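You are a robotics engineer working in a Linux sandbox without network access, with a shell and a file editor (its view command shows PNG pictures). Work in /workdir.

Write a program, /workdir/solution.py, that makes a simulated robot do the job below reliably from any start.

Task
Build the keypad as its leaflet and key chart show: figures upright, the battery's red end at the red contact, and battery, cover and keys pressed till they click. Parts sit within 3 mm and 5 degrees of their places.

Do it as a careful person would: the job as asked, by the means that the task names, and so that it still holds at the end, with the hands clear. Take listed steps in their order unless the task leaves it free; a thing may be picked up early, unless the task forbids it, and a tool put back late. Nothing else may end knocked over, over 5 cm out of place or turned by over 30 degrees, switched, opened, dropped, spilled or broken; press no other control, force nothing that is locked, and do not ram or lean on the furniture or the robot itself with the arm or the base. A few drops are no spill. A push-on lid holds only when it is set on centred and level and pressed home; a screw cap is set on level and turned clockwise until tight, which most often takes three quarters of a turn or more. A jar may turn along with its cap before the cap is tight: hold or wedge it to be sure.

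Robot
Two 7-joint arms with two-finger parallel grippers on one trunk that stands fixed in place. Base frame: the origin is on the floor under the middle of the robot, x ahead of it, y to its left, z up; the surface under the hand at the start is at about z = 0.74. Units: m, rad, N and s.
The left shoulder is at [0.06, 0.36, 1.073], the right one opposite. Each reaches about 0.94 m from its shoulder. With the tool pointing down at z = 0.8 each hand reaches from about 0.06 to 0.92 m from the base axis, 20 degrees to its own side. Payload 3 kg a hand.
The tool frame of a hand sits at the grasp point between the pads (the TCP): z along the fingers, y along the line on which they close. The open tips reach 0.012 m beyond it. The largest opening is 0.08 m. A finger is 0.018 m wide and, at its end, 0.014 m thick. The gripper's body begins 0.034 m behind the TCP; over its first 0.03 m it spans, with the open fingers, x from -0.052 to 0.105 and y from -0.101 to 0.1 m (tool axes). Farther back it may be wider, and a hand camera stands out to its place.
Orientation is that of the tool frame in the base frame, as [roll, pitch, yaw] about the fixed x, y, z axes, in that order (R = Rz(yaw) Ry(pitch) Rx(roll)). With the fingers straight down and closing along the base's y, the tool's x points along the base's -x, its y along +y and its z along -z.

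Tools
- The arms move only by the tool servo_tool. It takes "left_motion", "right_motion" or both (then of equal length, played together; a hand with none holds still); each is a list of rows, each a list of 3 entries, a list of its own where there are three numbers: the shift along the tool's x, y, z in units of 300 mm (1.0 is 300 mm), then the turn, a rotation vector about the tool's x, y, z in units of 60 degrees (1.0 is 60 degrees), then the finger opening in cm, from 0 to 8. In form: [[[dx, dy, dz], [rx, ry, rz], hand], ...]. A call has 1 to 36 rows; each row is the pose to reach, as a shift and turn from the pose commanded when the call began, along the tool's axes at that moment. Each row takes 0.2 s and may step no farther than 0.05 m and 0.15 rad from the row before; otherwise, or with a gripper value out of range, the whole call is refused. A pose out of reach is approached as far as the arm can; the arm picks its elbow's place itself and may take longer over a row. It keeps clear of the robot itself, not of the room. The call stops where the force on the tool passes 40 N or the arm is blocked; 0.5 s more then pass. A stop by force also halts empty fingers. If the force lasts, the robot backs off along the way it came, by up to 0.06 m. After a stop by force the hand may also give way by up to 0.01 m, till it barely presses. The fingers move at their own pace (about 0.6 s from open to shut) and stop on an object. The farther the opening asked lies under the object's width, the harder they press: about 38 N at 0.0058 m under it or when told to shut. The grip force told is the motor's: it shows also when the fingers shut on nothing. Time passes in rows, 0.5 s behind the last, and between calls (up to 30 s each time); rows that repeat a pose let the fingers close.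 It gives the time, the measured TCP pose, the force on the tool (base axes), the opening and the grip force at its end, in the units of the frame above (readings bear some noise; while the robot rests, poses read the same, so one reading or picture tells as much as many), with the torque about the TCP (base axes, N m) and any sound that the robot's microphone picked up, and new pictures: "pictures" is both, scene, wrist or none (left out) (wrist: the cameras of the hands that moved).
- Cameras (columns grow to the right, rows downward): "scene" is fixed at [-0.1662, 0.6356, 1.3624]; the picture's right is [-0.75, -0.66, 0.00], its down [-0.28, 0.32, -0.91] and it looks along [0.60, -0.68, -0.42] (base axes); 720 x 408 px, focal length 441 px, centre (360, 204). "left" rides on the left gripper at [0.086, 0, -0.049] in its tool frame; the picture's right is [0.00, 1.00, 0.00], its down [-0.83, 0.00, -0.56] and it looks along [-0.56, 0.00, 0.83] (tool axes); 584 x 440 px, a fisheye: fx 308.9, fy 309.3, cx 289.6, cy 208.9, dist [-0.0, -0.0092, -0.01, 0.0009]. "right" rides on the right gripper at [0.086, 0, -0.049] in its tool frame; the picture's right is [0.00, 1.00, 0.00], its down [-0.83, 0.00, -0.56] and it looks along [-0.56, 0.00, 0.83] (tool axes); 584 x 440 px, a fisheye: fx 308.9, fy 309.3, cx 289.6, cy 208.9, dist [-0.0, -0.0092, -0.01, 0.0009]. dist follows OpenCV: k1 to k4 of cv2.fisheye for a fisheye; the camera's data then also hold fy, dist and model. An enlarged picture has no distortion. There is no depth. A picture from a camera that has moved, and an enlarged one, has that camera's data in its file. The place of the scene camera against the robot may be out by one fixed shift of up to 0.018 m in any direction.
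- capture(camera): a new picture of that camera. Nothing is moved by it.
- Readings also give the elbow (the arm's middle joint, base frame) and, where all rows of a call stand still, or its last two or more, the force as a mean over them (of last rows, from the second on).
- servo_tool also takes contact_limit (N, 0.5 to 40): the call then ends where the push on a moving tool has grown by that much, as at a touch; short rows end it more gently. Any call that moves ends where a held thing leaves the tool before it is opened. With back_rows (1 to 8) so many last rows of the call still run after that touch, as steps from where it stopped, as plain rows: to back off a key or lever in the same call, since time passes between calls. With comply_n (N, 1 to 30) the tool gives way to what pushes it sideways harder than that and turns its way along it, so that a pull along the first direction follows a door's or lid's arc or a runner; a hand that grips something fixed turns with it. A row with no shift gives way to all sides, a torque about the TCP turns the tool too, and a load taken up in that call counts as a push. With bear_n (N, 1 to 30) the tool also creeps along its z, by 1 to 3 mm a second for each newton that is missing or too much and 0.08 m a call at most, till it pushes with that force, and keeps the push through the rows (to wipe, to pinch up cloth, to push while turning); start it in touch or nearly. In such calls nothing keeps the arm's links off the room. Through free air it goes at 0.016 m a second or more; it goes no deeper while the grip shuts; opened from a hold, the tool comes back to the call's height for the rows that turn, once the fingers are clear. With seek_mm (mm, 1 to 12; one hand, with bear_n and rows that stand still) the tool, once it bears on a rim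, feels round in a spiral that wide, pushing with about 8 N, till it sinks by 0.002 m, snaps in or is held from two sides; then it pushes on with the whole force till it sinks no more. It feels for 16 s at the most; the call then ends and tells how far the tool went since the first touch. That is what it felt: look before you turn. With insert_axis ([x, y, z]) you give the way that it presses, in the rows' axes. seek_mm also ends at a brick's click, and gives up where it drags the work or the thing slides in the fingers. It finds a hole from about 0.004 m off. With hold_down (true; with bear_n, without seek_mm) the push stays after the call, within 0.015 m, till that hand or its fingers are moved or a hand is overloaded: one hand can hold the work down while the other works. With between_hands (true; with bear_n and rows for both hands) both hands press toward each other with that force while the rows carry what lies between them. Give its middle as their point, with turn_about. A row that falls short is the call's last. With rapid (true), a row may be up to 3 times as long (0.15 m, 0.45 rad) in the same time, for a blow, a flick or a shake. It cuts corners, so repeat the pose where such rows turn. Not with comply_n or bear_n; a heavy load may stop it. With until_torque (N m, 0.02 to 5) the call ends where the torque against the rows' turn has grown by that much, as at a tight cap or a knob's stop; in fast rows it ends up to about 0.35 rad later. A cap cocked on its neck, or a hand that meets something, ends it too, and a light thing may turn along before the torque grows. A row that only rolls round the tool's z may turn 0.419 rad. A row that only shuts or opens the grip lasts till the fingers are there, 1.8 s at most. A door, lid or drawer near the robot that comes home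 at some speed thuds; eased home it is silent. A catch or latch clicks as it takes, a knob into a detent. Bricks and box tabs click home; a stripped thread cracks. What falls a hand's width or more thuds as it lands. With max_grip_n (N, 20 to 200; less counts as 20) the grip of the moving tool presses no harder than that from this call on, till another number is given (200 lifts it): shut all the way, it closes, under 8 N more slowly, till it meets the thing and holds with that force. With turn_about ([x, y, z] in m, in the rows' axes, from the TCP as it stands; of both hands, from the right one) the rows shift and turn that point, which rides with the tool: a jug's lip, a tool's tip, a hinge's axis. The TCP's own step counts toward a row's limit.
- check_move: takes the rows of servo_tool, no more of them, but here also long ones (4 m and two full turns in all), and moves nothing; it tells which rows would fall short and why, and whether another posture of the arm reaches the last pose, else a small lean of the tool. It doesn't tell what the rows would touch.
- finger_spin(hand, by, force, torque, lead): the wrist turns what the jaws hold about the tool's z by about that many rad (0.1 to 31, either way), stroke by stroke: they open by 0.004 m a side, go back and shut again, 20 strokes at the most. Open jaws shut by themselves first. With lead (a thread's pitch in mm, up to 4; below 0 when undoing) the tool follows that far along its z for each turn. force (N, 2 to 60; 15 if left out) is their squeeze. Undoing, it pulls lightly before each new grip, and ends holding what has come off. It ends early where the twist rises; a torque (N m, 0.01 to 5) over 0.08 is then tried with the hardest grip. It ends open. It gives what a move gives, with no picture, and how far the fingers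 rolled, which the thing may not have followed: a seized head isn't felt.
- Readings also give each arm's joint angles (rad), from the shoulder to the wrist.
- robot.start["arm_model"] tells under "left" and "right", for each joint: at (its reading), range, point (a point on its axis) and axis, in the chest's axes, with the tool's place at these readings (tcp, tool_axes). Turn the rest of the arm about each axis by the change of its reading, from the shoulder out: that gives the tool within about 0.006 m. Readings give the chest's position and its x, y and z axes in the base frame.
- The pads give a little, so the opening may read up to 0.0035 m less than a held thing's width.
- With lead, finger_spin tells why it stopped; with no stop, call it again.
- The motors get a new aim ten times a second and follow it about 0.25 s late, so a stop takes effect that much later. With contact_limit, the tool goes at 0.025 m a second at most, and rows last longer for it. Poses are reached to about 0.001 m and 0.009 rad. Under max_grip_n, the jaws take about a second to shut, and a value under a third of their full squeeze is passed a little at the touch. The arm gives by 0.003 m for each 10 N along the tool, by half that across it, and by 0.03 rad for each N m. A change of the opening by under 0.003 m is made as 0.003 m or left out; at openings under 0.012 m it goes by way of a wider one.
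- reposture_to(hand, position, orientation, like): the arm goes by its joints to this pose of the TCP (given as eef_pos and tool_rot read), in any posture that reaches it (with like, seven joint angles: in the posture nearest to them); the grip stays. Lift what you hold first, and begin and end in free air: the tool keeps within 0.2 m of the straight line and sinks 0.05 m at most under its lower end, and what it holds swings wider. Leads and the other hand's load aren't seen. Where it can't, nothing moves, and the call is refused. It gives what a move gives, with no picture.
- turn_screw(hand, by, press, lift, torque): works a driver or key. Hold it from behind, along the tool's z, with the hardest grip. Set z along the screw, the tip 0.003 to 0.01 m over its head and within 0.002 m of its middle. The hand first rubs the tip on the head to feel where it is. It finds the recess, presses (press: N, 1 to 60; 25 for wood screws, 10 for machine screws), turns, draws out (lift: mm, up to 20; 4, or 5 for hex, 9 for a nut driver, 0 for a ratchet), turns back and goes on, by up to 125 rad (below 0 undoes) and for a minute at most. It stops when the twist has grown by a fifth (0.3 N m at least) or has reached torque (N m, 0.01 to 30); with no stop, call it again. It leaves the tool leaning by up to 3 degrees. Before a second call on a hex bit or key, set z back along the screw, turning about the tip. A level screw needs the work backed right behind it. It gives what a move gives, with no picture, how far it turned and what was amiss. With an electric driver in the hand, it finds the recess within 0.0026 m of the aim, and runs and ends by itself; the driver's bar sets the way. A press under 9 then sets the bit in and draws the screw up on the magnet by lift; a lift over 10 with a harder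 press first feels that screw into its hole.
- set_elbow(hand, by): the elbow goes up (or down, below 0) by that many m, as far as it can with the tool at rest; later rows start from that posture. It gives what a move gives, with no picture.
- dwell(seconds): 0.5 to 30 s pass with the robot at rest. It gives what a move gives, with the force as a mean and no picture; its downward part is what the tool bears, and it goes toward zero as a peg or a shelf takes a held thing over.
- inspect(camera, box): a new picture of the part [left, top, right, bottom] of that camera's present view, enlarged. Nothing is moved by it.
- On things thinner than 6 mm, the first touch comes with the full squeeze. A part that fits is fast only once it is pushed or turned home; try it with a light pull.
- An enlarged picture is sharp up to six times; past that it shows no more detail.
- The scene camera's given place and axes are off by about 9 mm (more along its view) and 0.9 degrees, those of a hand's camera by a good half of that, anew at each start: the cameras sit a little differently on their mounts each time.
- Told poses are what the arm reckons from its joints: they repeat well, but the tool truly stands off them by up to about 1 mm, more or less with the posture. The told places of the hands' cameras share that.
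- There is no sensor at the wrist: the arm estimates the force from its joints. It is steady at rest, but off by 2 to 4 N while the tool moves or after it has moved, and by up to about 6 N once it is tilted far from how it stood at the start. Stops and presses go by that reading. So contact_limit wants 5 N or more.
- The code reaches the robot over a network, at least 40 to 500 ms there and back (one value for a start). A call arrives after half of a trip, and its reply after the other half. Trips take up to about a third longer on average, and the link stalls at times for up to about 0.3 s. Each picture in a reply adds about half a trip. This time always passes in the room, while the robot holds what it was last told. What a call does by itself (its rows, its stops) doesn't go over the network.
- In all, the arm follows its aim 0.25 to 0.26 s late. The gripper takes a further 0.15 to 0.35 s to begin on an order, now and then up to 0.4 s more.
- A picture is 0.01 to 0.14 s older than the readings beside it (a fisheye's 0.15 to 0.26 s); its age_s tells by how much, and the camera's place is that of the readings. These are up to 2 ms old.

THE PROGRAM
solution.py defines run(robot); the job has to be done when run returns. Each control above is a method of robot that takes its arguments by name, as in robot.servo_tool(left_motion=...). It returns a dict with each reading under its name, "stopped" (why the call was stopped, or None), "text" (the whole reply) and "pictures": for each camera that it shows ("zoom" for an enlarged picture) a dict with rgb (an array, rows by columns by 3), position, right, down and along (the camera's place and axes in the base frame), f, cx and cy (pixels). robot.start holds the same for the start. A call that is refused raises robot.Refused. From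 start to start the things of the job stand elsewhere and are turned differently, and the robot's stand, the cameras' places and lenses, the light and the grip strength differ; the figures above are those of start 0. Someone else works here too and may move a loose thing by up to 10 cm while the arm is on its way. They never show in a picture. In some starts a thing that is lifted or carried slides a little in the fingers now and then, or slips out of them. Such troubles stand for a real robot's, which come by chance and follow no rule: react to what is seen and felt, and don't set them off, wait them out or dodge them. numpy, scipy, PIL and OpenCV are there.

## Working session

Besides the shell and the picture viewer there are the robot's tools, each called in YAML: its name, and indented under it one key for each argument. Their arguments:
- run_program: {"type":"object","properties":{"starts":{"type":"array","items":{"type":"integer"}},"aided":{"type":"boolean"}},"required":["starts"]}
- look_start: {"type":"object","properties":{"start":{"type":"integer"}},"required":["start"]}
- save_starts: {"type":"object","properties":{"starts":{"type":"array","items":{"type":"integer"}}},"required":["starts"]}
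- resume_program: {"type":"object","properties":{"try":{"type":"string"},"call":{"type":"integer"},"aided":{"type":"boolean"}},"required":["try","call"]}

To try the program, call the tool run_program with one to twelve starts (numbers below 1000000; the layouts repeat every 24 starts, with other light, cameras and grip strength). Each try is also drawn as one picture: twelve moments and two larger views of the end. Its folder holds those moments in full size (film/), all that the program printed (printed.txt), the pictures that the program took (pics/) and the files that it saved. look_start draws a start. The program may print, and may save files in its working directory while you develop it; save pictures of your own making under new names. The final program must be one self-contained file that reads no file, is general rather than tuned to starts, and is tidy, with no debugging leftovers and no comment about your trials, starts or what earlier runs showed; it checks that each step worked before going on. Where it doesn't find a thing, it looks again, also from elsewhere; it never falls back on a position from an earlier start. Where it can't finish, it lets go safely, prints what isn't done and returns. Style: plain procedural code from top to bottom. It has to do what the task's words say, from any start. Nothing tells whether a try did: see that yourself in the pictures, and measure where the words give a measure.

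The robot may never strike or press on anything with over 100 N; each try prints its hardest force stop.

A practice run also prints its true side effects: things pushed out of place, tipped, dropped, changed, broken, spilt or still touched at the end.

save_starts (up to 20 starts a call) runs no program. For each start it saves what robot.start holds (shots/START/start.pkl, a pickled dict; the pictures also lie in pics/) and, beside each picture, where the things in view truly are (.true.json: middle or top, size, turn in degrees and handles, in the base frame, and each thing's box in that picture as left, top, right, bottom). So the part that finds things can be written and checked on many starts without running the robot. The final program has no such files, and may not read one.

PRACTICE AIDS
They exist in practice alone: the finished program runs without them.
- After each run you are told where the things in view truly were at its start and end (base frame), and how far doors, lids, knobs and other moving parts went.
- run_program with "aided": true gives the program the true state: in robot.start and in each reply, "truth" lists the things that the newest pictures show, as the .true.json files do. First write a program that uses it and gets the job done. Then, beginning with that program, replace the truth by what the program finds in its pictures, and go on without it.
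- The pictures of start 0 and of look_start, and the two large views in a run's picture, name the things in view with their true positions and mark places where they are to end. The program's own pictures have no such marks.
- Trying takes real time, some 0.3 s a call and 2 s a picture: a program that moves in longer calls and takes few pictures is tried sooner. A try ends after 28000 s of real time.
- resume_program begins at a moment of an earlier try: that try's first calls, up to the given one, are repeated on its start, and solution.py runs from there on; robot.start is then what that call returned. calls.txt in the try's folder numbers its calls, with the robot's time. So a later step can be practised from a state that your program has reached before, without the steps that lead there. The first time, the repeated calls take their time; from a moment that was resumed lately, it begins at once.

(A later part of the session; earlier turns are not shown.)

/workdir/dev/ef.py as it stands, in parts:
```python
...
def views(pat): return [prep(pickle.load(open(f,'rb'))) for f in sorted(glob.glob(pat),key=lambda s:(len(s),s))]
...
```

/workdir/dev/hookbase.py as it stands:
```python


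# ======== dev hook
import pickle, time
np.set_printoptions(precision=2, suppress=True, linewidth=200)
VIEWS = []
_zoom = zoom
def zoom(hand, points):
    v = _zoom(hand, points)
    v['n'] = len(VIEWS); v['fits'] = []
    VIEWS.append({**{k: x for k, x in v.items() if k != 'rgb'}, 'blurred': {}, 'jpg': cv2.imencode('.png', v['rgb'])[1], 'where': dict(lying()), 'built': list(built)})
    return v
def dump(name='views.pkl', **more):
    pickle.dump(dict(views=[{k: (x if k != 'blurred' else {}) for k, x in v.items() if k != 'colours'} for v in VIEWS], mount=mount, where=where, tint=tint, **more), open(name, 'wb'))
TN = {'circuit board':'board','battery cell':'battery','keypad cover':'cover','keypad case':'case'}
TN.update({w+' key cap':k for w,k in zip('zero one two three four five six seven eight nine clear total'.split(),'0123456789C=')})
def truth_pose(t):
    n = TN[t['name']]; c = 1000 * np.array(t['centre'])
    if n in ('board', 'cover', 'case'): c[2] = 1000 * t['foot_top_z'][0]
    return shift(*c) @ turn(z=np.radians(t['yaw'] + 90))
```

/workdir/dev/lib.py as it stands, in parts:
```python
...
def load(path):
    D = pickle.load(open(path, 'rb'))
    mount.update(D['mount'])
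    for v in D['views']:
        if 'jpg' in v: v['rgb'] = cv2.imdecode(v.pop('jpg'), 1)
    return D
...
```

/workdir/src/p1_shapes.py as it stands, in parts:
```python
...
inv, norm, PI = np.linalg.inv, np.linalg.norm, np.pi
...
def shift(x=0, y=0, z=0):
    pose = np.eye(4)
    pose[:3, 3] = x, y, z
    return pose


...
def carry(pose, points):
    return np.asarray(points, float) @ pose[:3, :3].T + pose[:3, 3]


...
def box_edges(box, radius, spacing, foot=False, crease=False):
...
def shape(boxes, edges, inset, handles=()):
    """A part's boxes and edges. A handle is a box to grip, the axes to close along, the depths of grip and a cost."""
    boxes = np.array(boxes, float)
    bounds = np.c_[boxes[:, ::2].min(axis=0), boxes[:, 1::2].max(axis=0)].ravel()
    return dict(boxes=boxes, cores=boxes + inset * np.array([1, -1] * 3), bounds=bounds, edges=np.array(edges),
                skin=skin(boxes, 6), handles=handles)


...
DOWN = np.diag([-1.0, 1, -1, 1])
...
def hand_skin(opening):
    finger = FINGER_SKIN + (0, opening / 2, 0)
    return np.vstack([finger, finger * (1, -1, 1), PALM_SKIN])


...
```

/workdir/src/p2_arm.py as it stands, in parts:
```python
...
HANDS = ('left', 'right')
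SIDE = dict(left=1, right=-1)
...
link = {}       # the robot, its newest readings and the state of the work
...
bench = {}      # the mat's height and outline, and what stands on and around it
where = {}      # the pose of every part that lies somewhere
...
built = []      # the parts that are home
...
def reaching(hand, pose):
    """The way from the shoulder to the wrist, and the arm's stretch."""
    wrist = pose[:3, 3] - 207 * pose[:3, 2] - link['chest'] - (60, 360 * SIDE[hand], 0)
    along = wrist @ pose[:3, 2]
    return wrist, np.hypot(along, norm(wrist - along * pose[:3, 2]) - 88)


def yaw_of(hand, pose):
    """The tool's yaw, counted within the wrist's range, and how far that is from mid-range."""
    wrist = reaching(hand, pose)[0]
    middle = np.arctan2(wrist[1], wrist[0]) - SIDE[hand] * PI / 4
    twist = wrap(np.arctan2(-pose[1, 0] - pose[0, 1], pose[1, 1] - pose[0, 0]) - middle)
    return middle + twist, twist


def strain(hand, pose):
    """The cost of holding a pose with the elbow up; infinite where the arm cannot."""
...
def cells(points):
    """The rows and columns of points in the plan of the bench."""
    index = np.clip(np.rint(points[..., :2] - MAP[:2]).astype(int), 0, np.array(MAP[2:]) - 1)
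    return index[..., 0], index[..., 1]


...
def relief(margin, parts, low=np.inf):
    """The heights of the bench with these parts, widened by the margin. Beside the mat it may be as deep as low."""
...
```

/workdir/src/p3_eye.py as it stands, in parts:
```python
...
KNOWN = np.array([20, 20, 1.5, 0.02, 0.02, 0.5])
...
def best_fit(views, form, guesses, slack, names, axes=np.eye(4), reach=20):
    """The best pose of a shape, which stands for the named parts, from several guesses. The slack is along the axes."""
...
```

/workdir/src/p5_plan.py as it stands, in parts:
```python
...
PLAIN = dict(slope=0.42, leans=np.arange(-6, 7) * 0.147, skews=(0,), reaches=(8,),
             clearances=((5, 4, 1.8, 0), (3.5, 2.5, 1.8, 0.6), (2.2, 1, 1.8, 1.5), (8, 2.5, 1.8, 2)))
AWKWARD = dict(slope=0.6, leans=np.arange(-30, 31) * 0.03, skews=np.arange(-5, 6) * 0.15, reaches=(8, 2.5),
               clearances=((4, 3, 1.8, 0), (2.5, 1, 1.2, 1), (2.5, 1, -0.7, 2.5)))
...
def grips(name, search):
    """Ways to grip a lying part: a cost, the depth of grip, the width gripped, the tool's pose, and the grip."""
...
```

```bash
cd /workdir; cat > dev/t36.py <<'EOF'
exec(open('/workdir/dev/lib.py').read())
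np.set_printoptions(precision=2, suppress=True, linewidth=200)
link['chest'] = np.array([0, 0, 1073.]); link['troubles'] = 0
tool = lambda hand: shift(430 + 100 * (hand == 'left'), 440 * SIDE[hand], 1060) @ DOWN
D = load('/workdir/runs/038_start84/views.pkl'); bench.update(D['bench'])
v = D['views'][55]; where.update(v['where']); built[:] = v['built']; name = '3'
print(where[name][:3, 3], bench['level'], [(x, round(float(bench['clutter'][x - 300, 775] - bench['level']))) for x in range(920, 960, 4)])
H = relief(1, where, low=749)
for search in (PLAIN, AWKWARD):
    rows = []
    for (cost, depth, width, pose, grip), hand in product(grips(name, search), HANDS):
        st = reaching(hand, pose)[1]
        if st < 760:
            pts = carry(pose, hand_skin(width + 5)); d = pts[:, 2] - H[cells(pts)]; k = d.argmin()
            rows.append((st, hand, round(np.arccos(-pose[2, 2]), 2), round(yaw_of(hand, pose)[1], 2), strain(hand, pose), depth, round(width), round(d[k], 1), pts[k].round(), hand_skin(width + 5)[k].round()))
    rows.sort(key=lambda r: r[0]); print(len(rows)); [print(round(r[0]), *r[1:]) for r in rows[:4]]
    ok = [r for r in rows if r[7] > 1.2]; print('free:'); [print(round(r[0]), *r[1:]) for r in ok[:6]]
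EOF
python3 dev/t36.py; grep -B1 -A1 "\* servo" runs/037_start66/log.txt | grep -A2 -B1 "'right': (\[75\|'left': (\[75" | cut -c1-220 | head
```

```text
[912.73  25.27 756.47] 749.2389389708761 [(920, -749), (924, -749), (928, -749), (932, -749), (936, -749), (940, -749), (944, 6), (948, 14), (952, 21), (956, 28)]
40
738 left 0.88 1.29 inf 3.5 20 -58.2 [795.   5. 725.] [112. -15. -57.]
738 left 0.88 -1.85 inf 3.5 20 -9.2 [827.   5. 776.] [-52.  16. -65.]
738 left 0.88 1.29 inf 4.5 20 -59.2 [795.   5. 724.] [112. -15. -57.]
738 left 0.88 -1.85 inf 4.5 20 -10.2 [827.   5. 775.] [-52.  16. -65.]
free:
743 left 0.74 -1.86 inf 3.5 20 3.6 [827.  28. 789.] [-52.  -7. -65.]
744 left 0.74 -1.86 inf 4.5 20 2.6 [827.  28. 788.] [-52.  -7. -65.]
744 left 0.74 -1.86 inf 5.5 20 1.6 [827.  28. 787.] [-52.  -7. -65.]
753 left 0.59 -1.87 inf 3.5 20 10.9 [911.  -2. 760.] [-9. 27. 12.]
753 left 0.59 -1.87 inf 4.5 20 9.9 [911.  -2. 759.] [-9. 27. 12.]
753 left 0.59 -1.87 inf 5.5 20 8.9 [911.  -2. 758.] [-9. 27. 12.]
3970
731 left 0.9 0.57 inf 3.5 27 -26.6 [801.  76. 723.] [112. -15. -57.]
731 left 0.9 -2.57 inf 3.5 27 -3.2 [822. -37. 782.] [-17. 100. -34.]
731 left 0.87 0.75 inf 3.5 26 -53.0 [817.  58. 732.] [ 93.  -8. -44.]
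731 left 0.87 -2.39 inf 3.5 26 -11.8 [827.  44. 774.] [-52.  16. -59.]
free:
733 left 0.78 -2.57 inf 3.5 27 1.5 [822. -40. 787.] [-17. 103. -34.]
734 left 0.75 -2.57 inf 3.5 27 2.7 [823. -41. 788.] [-17. 103. -34.]
734 left 0.75 -2.57 inf 4.5 27 1.7 [823. -41. 787.] [-17. 103. -34.]
735 left 0.72 -2.39 inf 3.5 26 1.7 [827.  44. 787.] [-52.  16. -61.]
735 left 0.78 -2.75 inf 3.5 27 1.6 [821. -17. 787.] [-17.  91. -34.]
735 left 0.72 -2.57 inf 3.5 27 3.8 [823. -41. 789.] [-17. 103. -34.]
[ 228    463s]     SLID battery [0.86 0.57 3.18] tilt 1 open 12.6 seen [ 2.69 -0.07  1.56]
[ 229    466s]    * servo_tool 11 (left hand): the force on the tool changed by as much as  [] {'left': ([751.9, 54.2, 786.2], 12.6)}
[ 231    468s]  = watch (left, left, <[-0.2  1.2  9.4] [118. 118. -17.]>) 0.98 [  0.26  -0.3   52.93 -12.24  -0.16   0.9 ]sc [0.2, 0.88, 0.74] v72err [-0.7 -0.3  0.6] [-12.2  -0.2  -0.5] tilt 13
--
[ 243    480s]  = watch (left, left, <[-0.2  1.2  9.4] [118. 118. -17.]>) 0.49 [-0.35 -0.29 14.65 -0.05 -0.08 -0.07]sc [0.34, 0.83, 0.71] v74err [-0.3 -0.6  0.2] [ 0.1 -0.  -0.4] tilt 1
[ 244    484s]    * servo_tool  ['heard: snap'] {'left': ([752.2, 51.8, 781.2], 12.6)}
[ 247    488s] = look_at_seat (battery, left) None clicked
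--
```

```bash
cd /workdir; cat > dev/t37.py <<'EOF'
# measure the rails
exec(open('/workdir/dev/lib.py').read())
np.set_printoptions(precision=2, suppress=True, linewidth=200)
D = load('/workdir/runs/037_start66/views.pkl'); bench.update(D['bench']); B = D['views'][25]['where']['board']; print(B[:3, 3])
tool = lambda h: np.eye(4)
for ns, x in ((range(128, 132), -46), (range(132, 138), 46)):
    views = [D['views'][n] for n in ns]; res = []
    for w, l, h in product((3, 4, 5), (28, 30, 32), (9, 10, 11)):
        box = (-w, w, -l, l, -h, 0); form = shape([box], box_edges(box, 0.8, 2.5, foot=True, crease=True), 0.5)
        pose, sc = best_fit(views, form, [B @ shift(x)], KNOWN, ['?'], reach=12); res.append((round(sc, 2), w, l, h, (inv(B) @ pose)[:3, 3]))
    res.sort(key=lambda r: -r[0]); [print(r) for r in res[:3]]
EOF
python3 dev/t37.py
```

```text
[816.26 222.89 758.6 ]
(np.float64(0.85), 4, 32, 10, array([-46.42,   2.67,   0.28]))
(np.float64(0.8), 4, 28, 10, array([-46.42,   2.82,   0.29]))
(np.float64(0.8), 4, 30, 10, array([-46.42,   0.82,   0.29]))
(np.float64(0.59), 4, 32, 11, array([43.54, -2.86, -0.69]))
(np.float64(0.56), 4, 32, 10, array([43.68, -2.86, -1.06]))
(np.float64(0.55), 4, 32, 9, array([43.76, -2.85, -1.45]))
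```

```bash
cd /workdir; wc -l src/*.py; cat dev/mk.sh; cat dev/ed.py; cat src/p1*.py
```

```text
  257 src/p1_shapes.py
  287 src/p2_arm.py
  266 src/p3_eye.py
  337 src/p4_survey.py
  157 src/p5_plan.py
  290 src/p6_work.py
 1594 total
#!/bin/bash
cd /workdir; cat src/p*.py dev/hookbase.py dev/hooklog.py > solution.py; echo "MAXT = ${1:-2}" >> solution.py; python3 -c "import ast;ast.parse(open('solution.py').read())" && echo ok
def sub(path, old, new):
    path = '/workdir/src/' + {1:'p1_shapes',2:'p2_arm',3:'p3_eye',4:'p4_survey',5:'p5_plan',6:'p6_work'}[path] + '.py'
    s = open(path).read()
    assert s.count(old) == 1, (path, old, s.count(old))
    open(path, 'w').write(s.replace(old, new))
def block(path, start, end, new):
    path = '/workdir/src/' + {1:'p1_shapes',2:'p2_arm',3:'p3_eye',4:'p4_survey',5:'p5_plan',6:'p6_work'}[path] + '.py'
    s = open(path).read()
    a = s.index(start); b = s.index(end, a + 1) if end else len(s)
    open(path, 'w').write(s[:a] + new + s[b:])
"""Builds the keypad in the leaflet's order: board, battery, cover, then the keys row by row.

Lengths are in mm and angles in rad. A pose is a 4 x 4 matrix, a box is (x0, x1, y0, y1, z0, z1).
A part's own frame has x toward the display, y to the left and z up, as it sits in the keypad.
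Parts are found by their colours in wide pictures and measured by fitting their edges in close ones.
"""
from itertools import islice, product

import cv2
import numpy as np
from scipy import ndimage
from scipy.optimize import differential_evolution
from scipy.spatial import KDTree
from scipy.spatial.transform import Rotation

inv, norm, PI = np.linalg.inv, np.linalg.norm, np.pi


# ------------------------------------------------------------------------------------- geometry

def shift(x=0, y=0, z=0):
    pose = np.eye(4)
    pose[:3, 3] = x, y, z
    return pose


def turn(x=0, y=0, z=0):
    """The pose that turns by this rotation vector."""
    pose = np.eye(4)
    pose[:3, :3] = cv2.Rodrigues(np.array([x, y, z], float))[0]
    return pose


def turn_of(pose):
    return Rotation.from_matrix(pose[:3, :3]).as_rotvec()


def carry(pose, points):
    return np.asarray(points, float) @ pose[:3, :3].T + pose[:3, 3]


def unit(vectors):
    return vectors / (norm(vectors, axis=-1, keepdims=True) + 1e-12)


def wrap(angle):
    return (angle + PI) % (2 * PI) - PI


def nudged(pose, step):
    """The pose shifted by step[:3] and turned about its own origin by step[3:], in base axes."""
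    moved = turn(*step[3:]) @ pose
    moved[:3, 3] = pose[:3, 3] + step[:3]
    return moved


def offset(pose, other):
    """The step that takes a pose to another."""
    return np.r_[other[:3, 3] - pose[:3, 3], turn_of(other @ inv(pose))]


def near(pose, other, distance, angle):
    step = offset(pose, other)
    return norm(step[:3]) < distance and norm(step[3:]) < angle


def corners(box, margin=0):
    return np.array(list(product(*np.reshape(box, (3, 2)) + (-margin, margin))), float)


def skin(boxes, spacing):
    """Points all over the faces of the boxes."""
    points = []
    for box in boxes:
        low, high = np.reshape(box, (3, 2)).T
        grid = np.array(list(product(*[np.linspace(a, b, int((b - a) / spacing) + 2) for a, b in zip(low, high)])))
        points.append(grid[((grid == low) | (grid == high)).any(axis=1)])
    return np.vstack(points)


def mirrored(boxes):
    """The boxes and their mirror images in y."""
    return [twin for x0, x1, y0, y1, z0, z1 in boxes for twin in ((x0, x1, y0, y1, z0, z1), (x0, x1, -y1, -y0, z0, z1))]


# ---------------------------------------------------------------------------------------- shapes
# An edge point is a row: place, direction, the normals of its two faces, the radius of its
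# rounding, and whether it also shows where both faces are in view (else only as an outline).

def box_edges(box, radius, spacing, foot=False, crease=False):
    core = np.reshape(box, (3, 2)) + (radius, -radius)
    axes, rows = np.eye(3), []
    for a, i, j in product(range(3), (0, 1), (0, 1)):
        b, c = (a + 1) % 3, (a + 2) % 3
        first, second = axes[b] * (2 * i - 1), axes[c] * (2 * j - 1)
        length = core[a, 1] - core[a, 0]
        count = int(length / spacing + 0.6) if foot or (first + second)[2] >= 0 else 0
        for k in range(count):
            place = axes[a] * (core[a, 0] + length * (0.1 + 0.8 * (k + 0.5) / count))
            place += axes[b] * core[b, i] + axes[c] * core[c, j]
            rows.append(np.r_[place, axes[a], first, second, radius, crease])
    return rows


def painted_line(start, end, normal, count):
    start, end = np.array(start, float), np.array(end, float)
    return [np.r_[start + s * (end - start), unit(end - start), normal, normal, 0, 1]
            for s in np.linspace(0.1, 0.9, count)]


def painted_ring(x, y, z, radius, count):
    return [np.r_[x + radius * np.cos(a), y + radius * np.sin(a), z, -np.sin(a), np.cos(a), 0, 0, 0, 1, 0, 0, 1, 0, 1]
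            for a in np.arange(count) * 2 * PI / count]


def shape(boxes, edges, inset, handles=()):
    """A part's boxes and edges. A handle is a box to grip, the axes to close along, the depths of grip and a cost."""
    boxes = np.array(boxes, float)
    bounds = np.c_[boxes[:, ::2].min(axis=0), boxes[:, 1::2].max(axis=0)].ravel()
    return dict(boxes=boxes, cores=boxes + inset * np.array([1, -1] * 3), bounds=bounds, edges=np.array(edges),
                skin=skin(boxes, 6), handles=handles)


def case_shape():
    walls = mirrored([(-86, 86, 48, 52, 0, 36)]) + [(-86, -82, -52, 52, 0, 36), (82, 86, -52, 52, 0, 36)]
    edges = box_edges((-86, 86, -52, 52, 0, 36), 1.7, 8, foot=True)
    for wall in walls:
        inward = -unit(corners(wall).mean(axis=0) * (1, 1, 0))
        edges += [row for row in box_edges(wall, 1.7, 9) if (row[6:9] + row[9:12]) @ (inward + (0, 0, 1)) > 1.9]
    for side, z in ((-1, 15), (1, 27.2)):
        edges += painted_line((-86, -45, z), (-86, 45, z), (-1, 0, 0), 8)
        edges += painted_line((-86, 44.9 * side, 15), (-86, 44.9 * side, 27.2), (-1, 0, 0), 4)
        edges += painted_ring(-62, 34 * side, 10.7, 6, 6) + painted_ring(64, 37 * side, 10.7, 6, 6)
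    return shape([(-86, 86, -52, 52, 0, 11)] + walls, edges, 0.9)


def board_shape():
    plate, display, chip = (-75, 75, -44, 44, 0, 1.6), (46.7, 66.9, -26.9, 26.9, 0, 23), (-35, -25, -12, 12, 0, 4.5)
    contacts = mirrored([(3.1, 18.9, 25.6, 30, 0, 15.6)])
    clips = mirrored([(0.8, 3.6, 16.2, 22, 0, 13.1), (18.5, 21.3, 16.2, 22, 0, 13.1)])
    edges = box_edges(plate, 0.3, 8, foot=True) + box_edges(display, 0.4, 6, crease=True) + box_edges(chip, 0.3, 7)
    for box in contacts + clips:
        edges += box_edges(box, 0.45, 4.5)
    for k in range(9):
        edges += painted_ring(-46.8, 26.5 - 6.02 * k, 1.6, 1.76, 4)
    for x, y in ((-63.2, 34), (-63.2, -34), (62.8, -37)):
        edges += painted_ring(x, y, 1.6, 2.9, 6)
    handles = [(display, 'y', (13, 9), 0), (display, 'x', (13, 9), 0.3)]
    handles += [((3.1, 18.9, -30, 30, 0, 15.6), 'y', (6, 4.5), 0.8)]
    handles += [(pair, 'x', (8, 6), 2) for pair in mirrored([(0.8, 21.3, 16.2, 22, 0, 13.1)])]
    return shape([plate, display, chip] + contacts + clips, edges, 0.3, handles)


def battery_shape():
    """The red end points along -y."""
    edges = box_edges((-6.9, 6.9, -28.5, 30, -6.9, 6.9), 6.9, 3, foot=True)
    for angle in np.arange(16) * PI / 8:
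        out, along = np.array([np.cos(angle), 0, np.sin(angle)]), np.array([-np.sin(angle), 0, np.cos(angle)])
        edges.append(np.r_[6.9 * out + (0, -9, 0), along, out, out, 0, 1])
        edges.append(np.r_[6.1 * out + (0, -22.7, 0), along, out, 0, -1, 0, 0.8, 0])
        edges.append(np.r_[6.1 * out + (0, 24.2, 0), along, out, 0, 1, 0, 0.8, 0])
    body = (-7, 7, -25, 25, -7, 7)
    handles = [((-7, 7, y - 1, y + 1, -7, 7), 'x', (11.5, 10), abs(y) / 10) for y in (0, 5, -5, 14, -14)]
    return shape([body], edges, 2.3, handles + [(body, 'y', (11.5, 10), 0.5)])


def cover_shape():
    plate, window = (-85.6, 85.6, -51.8, 51.8, 6.1, 9), (46.1, 70.1, -28.9, 28.9, 8, 21.6)
    stems = [(x - 4.14, x + 4.14, y - 4.14, y + 4.14, 8, 20) for x, y in product(ROWS, COLUMNS)]
    edges = box_edges(plate, 1.3, 9, foot=True) + box_edges(window, 0.9, 9)
    for stem in stems:
        edges += box_edges(stem, 1.3, 3)
    handles = [((x - 4, x + 4, -31.1, 31.1, 8, 20), 'y', (8,), abs(x) / 80) for x in ROWS]
    handles += [((x - 35.1, x + 4.1, y - 4, y + 4, 8, 20), 'x', (8,), 0.3 + abs(x - 15) / 80 + abs(y) / 30)
                for x, y in product(ROWS[:3], COLUMNS)]
    handles += [(window, 'xy', (10.5,), 0.8)]
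    return shape([plate, window, (-81, 81, -47, 47, 0, 8)] + stems, edges, 0.65, handles)


def key_shape():
    box = (-9, 9, -10, 10, -7.37, 7.37)
    handles = [(box, 'xyz', (5.5, 4.5, 9, 12, 3.5), 0)]
    return shape([box], box_edges(box, 0.3, 2.2, foot=True, crease=True), 0.3, handles)


ROWS, COLUMNS = (24, -7, -38, -69), (27, 0, -27)
KEYS = tuple('7894561230C=')
PARTS = ('board', 'battery', 'cover') + KEYS
BIG = ('case', 'board', 'cover')
SHAPES = dict(case=case_shape(), board=board_shape(), battery=battery_shape(), cover=cover_shape(), key=key_shape())

# The edges by which a carried part is measured. The cover's dark rim is lost against the open case, so its stems serve.
MARKS = {name: form['edges'] for name, form in SHAPES.items()}
MARKS['cover'] = MARKS['cover'][(MARKS['cover'][:, 2] > 17.5) & (MARKS['cover'][:, 0] < 40)]

# What each part sits on, and its pose there when it is home.
SEATS = dict(board=('case', shift(1.2, 0, 11)), battery=('board', shift(11, 0, 10)), cover=('case', shift(0, 0, 30)))
SEATS.update({key: ('cover', shift(x, y, 18.4)) for key, (x, y) in zip(KEYS, product(ROWS, COLUMNS))})

# The keys' figures, each as 24 rows of 16 dots that lie 0.65 mm apart.
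FIGURES = {
    '7': '0000000000001ff81ff800380030007000e000e001c001c0038003800380070007000700000000000000000000000000',
    '8': '00000000000007e00ff01c781c381c381c700fe007e01e701c383c381c381c381ff00fe0000000000000000000000000',
    '9': '00000000000007e00ff01e701c381c381c381c381e780ff807b8003800381e700ff007e00000000000003ffc3ffc0000',
    '4': '00000000000000f001f001f003f0077006700e701c70187038703ffc3ffc007000700070000000000000000000000000',
    '5': '0000000000001ff01ff01c001c001c001cc01ff01ff81c380038003808381c381ff00fe0018000000000000000000000',
    '6': '00000000000003e00ff00e701c301c001c001ff01ff01c381c381c381c381e380ff007e00000000000003ffc3ffc0000',
    '1': '00000000000001c007c00fc00dc001c001c001c001c001c001c001c001c001c01ffc1ffc000000000000000000000000',
    '2': '00000000000007e00ff01e781c380038007800f001e003c007800f001e001c001ff81ff8000000000000000000000000',
    '3': '00000000000007e00ff01e781c380038007003e003e001f0003800381c381e780ff007e0000000000000000000000000',
    '0': '00000000000007e00ff00e701c381c381c381c381c381c381c381c381c380e700ff007e0000000000000000000000000',
    'C': '00000000000003e00ff81ffc3c1e380c700070007000700070007800380e3c1e1ffc0ff8008000000000000000000000',
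    '=': '00000000000000000000000000003ff83ff800000000000000003ff83ff8000000000000000000000000000000000000',
}

# The hand in the tool frame. A finger's y counts from its pad's face.
DOWN = np.diag([-1.0, 1, -1, 1])
TIP = 12.4
FINGER = [(-9, 9, 0, 14.4, -4.4, TIP), (-10.5, 10.5, 2, 19, -9, -4.4), (-10.5, 10.5, 5, 23, -15, -9),
          (-10.5, 10.5, 8, 26, -34, -15)]
PALM = [(-17, 17, -103, 103, -48, -34), (-23, 23, -103, 103, -64, -48), (-33, 33, -103, 103, -110, -64),
        (-52, -23, -16, 16, -85, -45), (23, 112, -15, 15, -85, -57), (73, 93, -15, 15, -57, -44)]
WRIST = [(-55, 55, -55, 55, -260, -110)]
FINGER_SKIN, WRIST_SKIN, FOREARM_SKIN = skin(FINGER, 3.5), skin(WRIST, 25), skin([(-40, 400, -85, 85, -70, 70)], 25)
PALM_SKIN = np.vstack([skin(PALM, 9), skin(PALM[::3], 3), WRIST_SKIN])


def kind(name):
    return name if name in SHAPES else 'key'


def bodies(parts, which='boxes'):
    """For parts given by name and pose: each pose with the part's boxes, or with their cores."""
    return [(pose, SHAPES[kind(name)][which]) for name, pose in parts.items()]


def bottom(name, pose):
    return carry(pose, SHAPES[kind(name)]['skin'])[:, 2].min()


def hand_boxes(opening):
    return np.array(mirrored(np.add(FINGER, np.array([0, 0, 1, 1, 0, 0]) * opening / 2)) + PALM + WRIST)


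def hand_skin(opening):
    finger = FINGER_SKIN + (0, opening / 2, 0)
    return np.vstack([finger, finger * (1, -1, 1), PALM_SKIN])


def finger_shape(opening):
    """The lines on the fingers that their own camera sees."""
    edges = []
    for side in (1, -1):
        for y0, z0, y1, z1, count in ((9.35, -5, 9.35, 8.5, 8), (14.3, -5, 14.3, 7.5, 6), (2, 9.6, 12, 9.6, 10)):
            start, end = (9, side * (opening / 2 + y0), z0), (9, side * (opening / 2 + y1), z1)
            edges += painted_line(start, end, (1, 0, 0), count)
    return shape([(-1, 1, -1, 1, -40, -38)], edges, 0)
```

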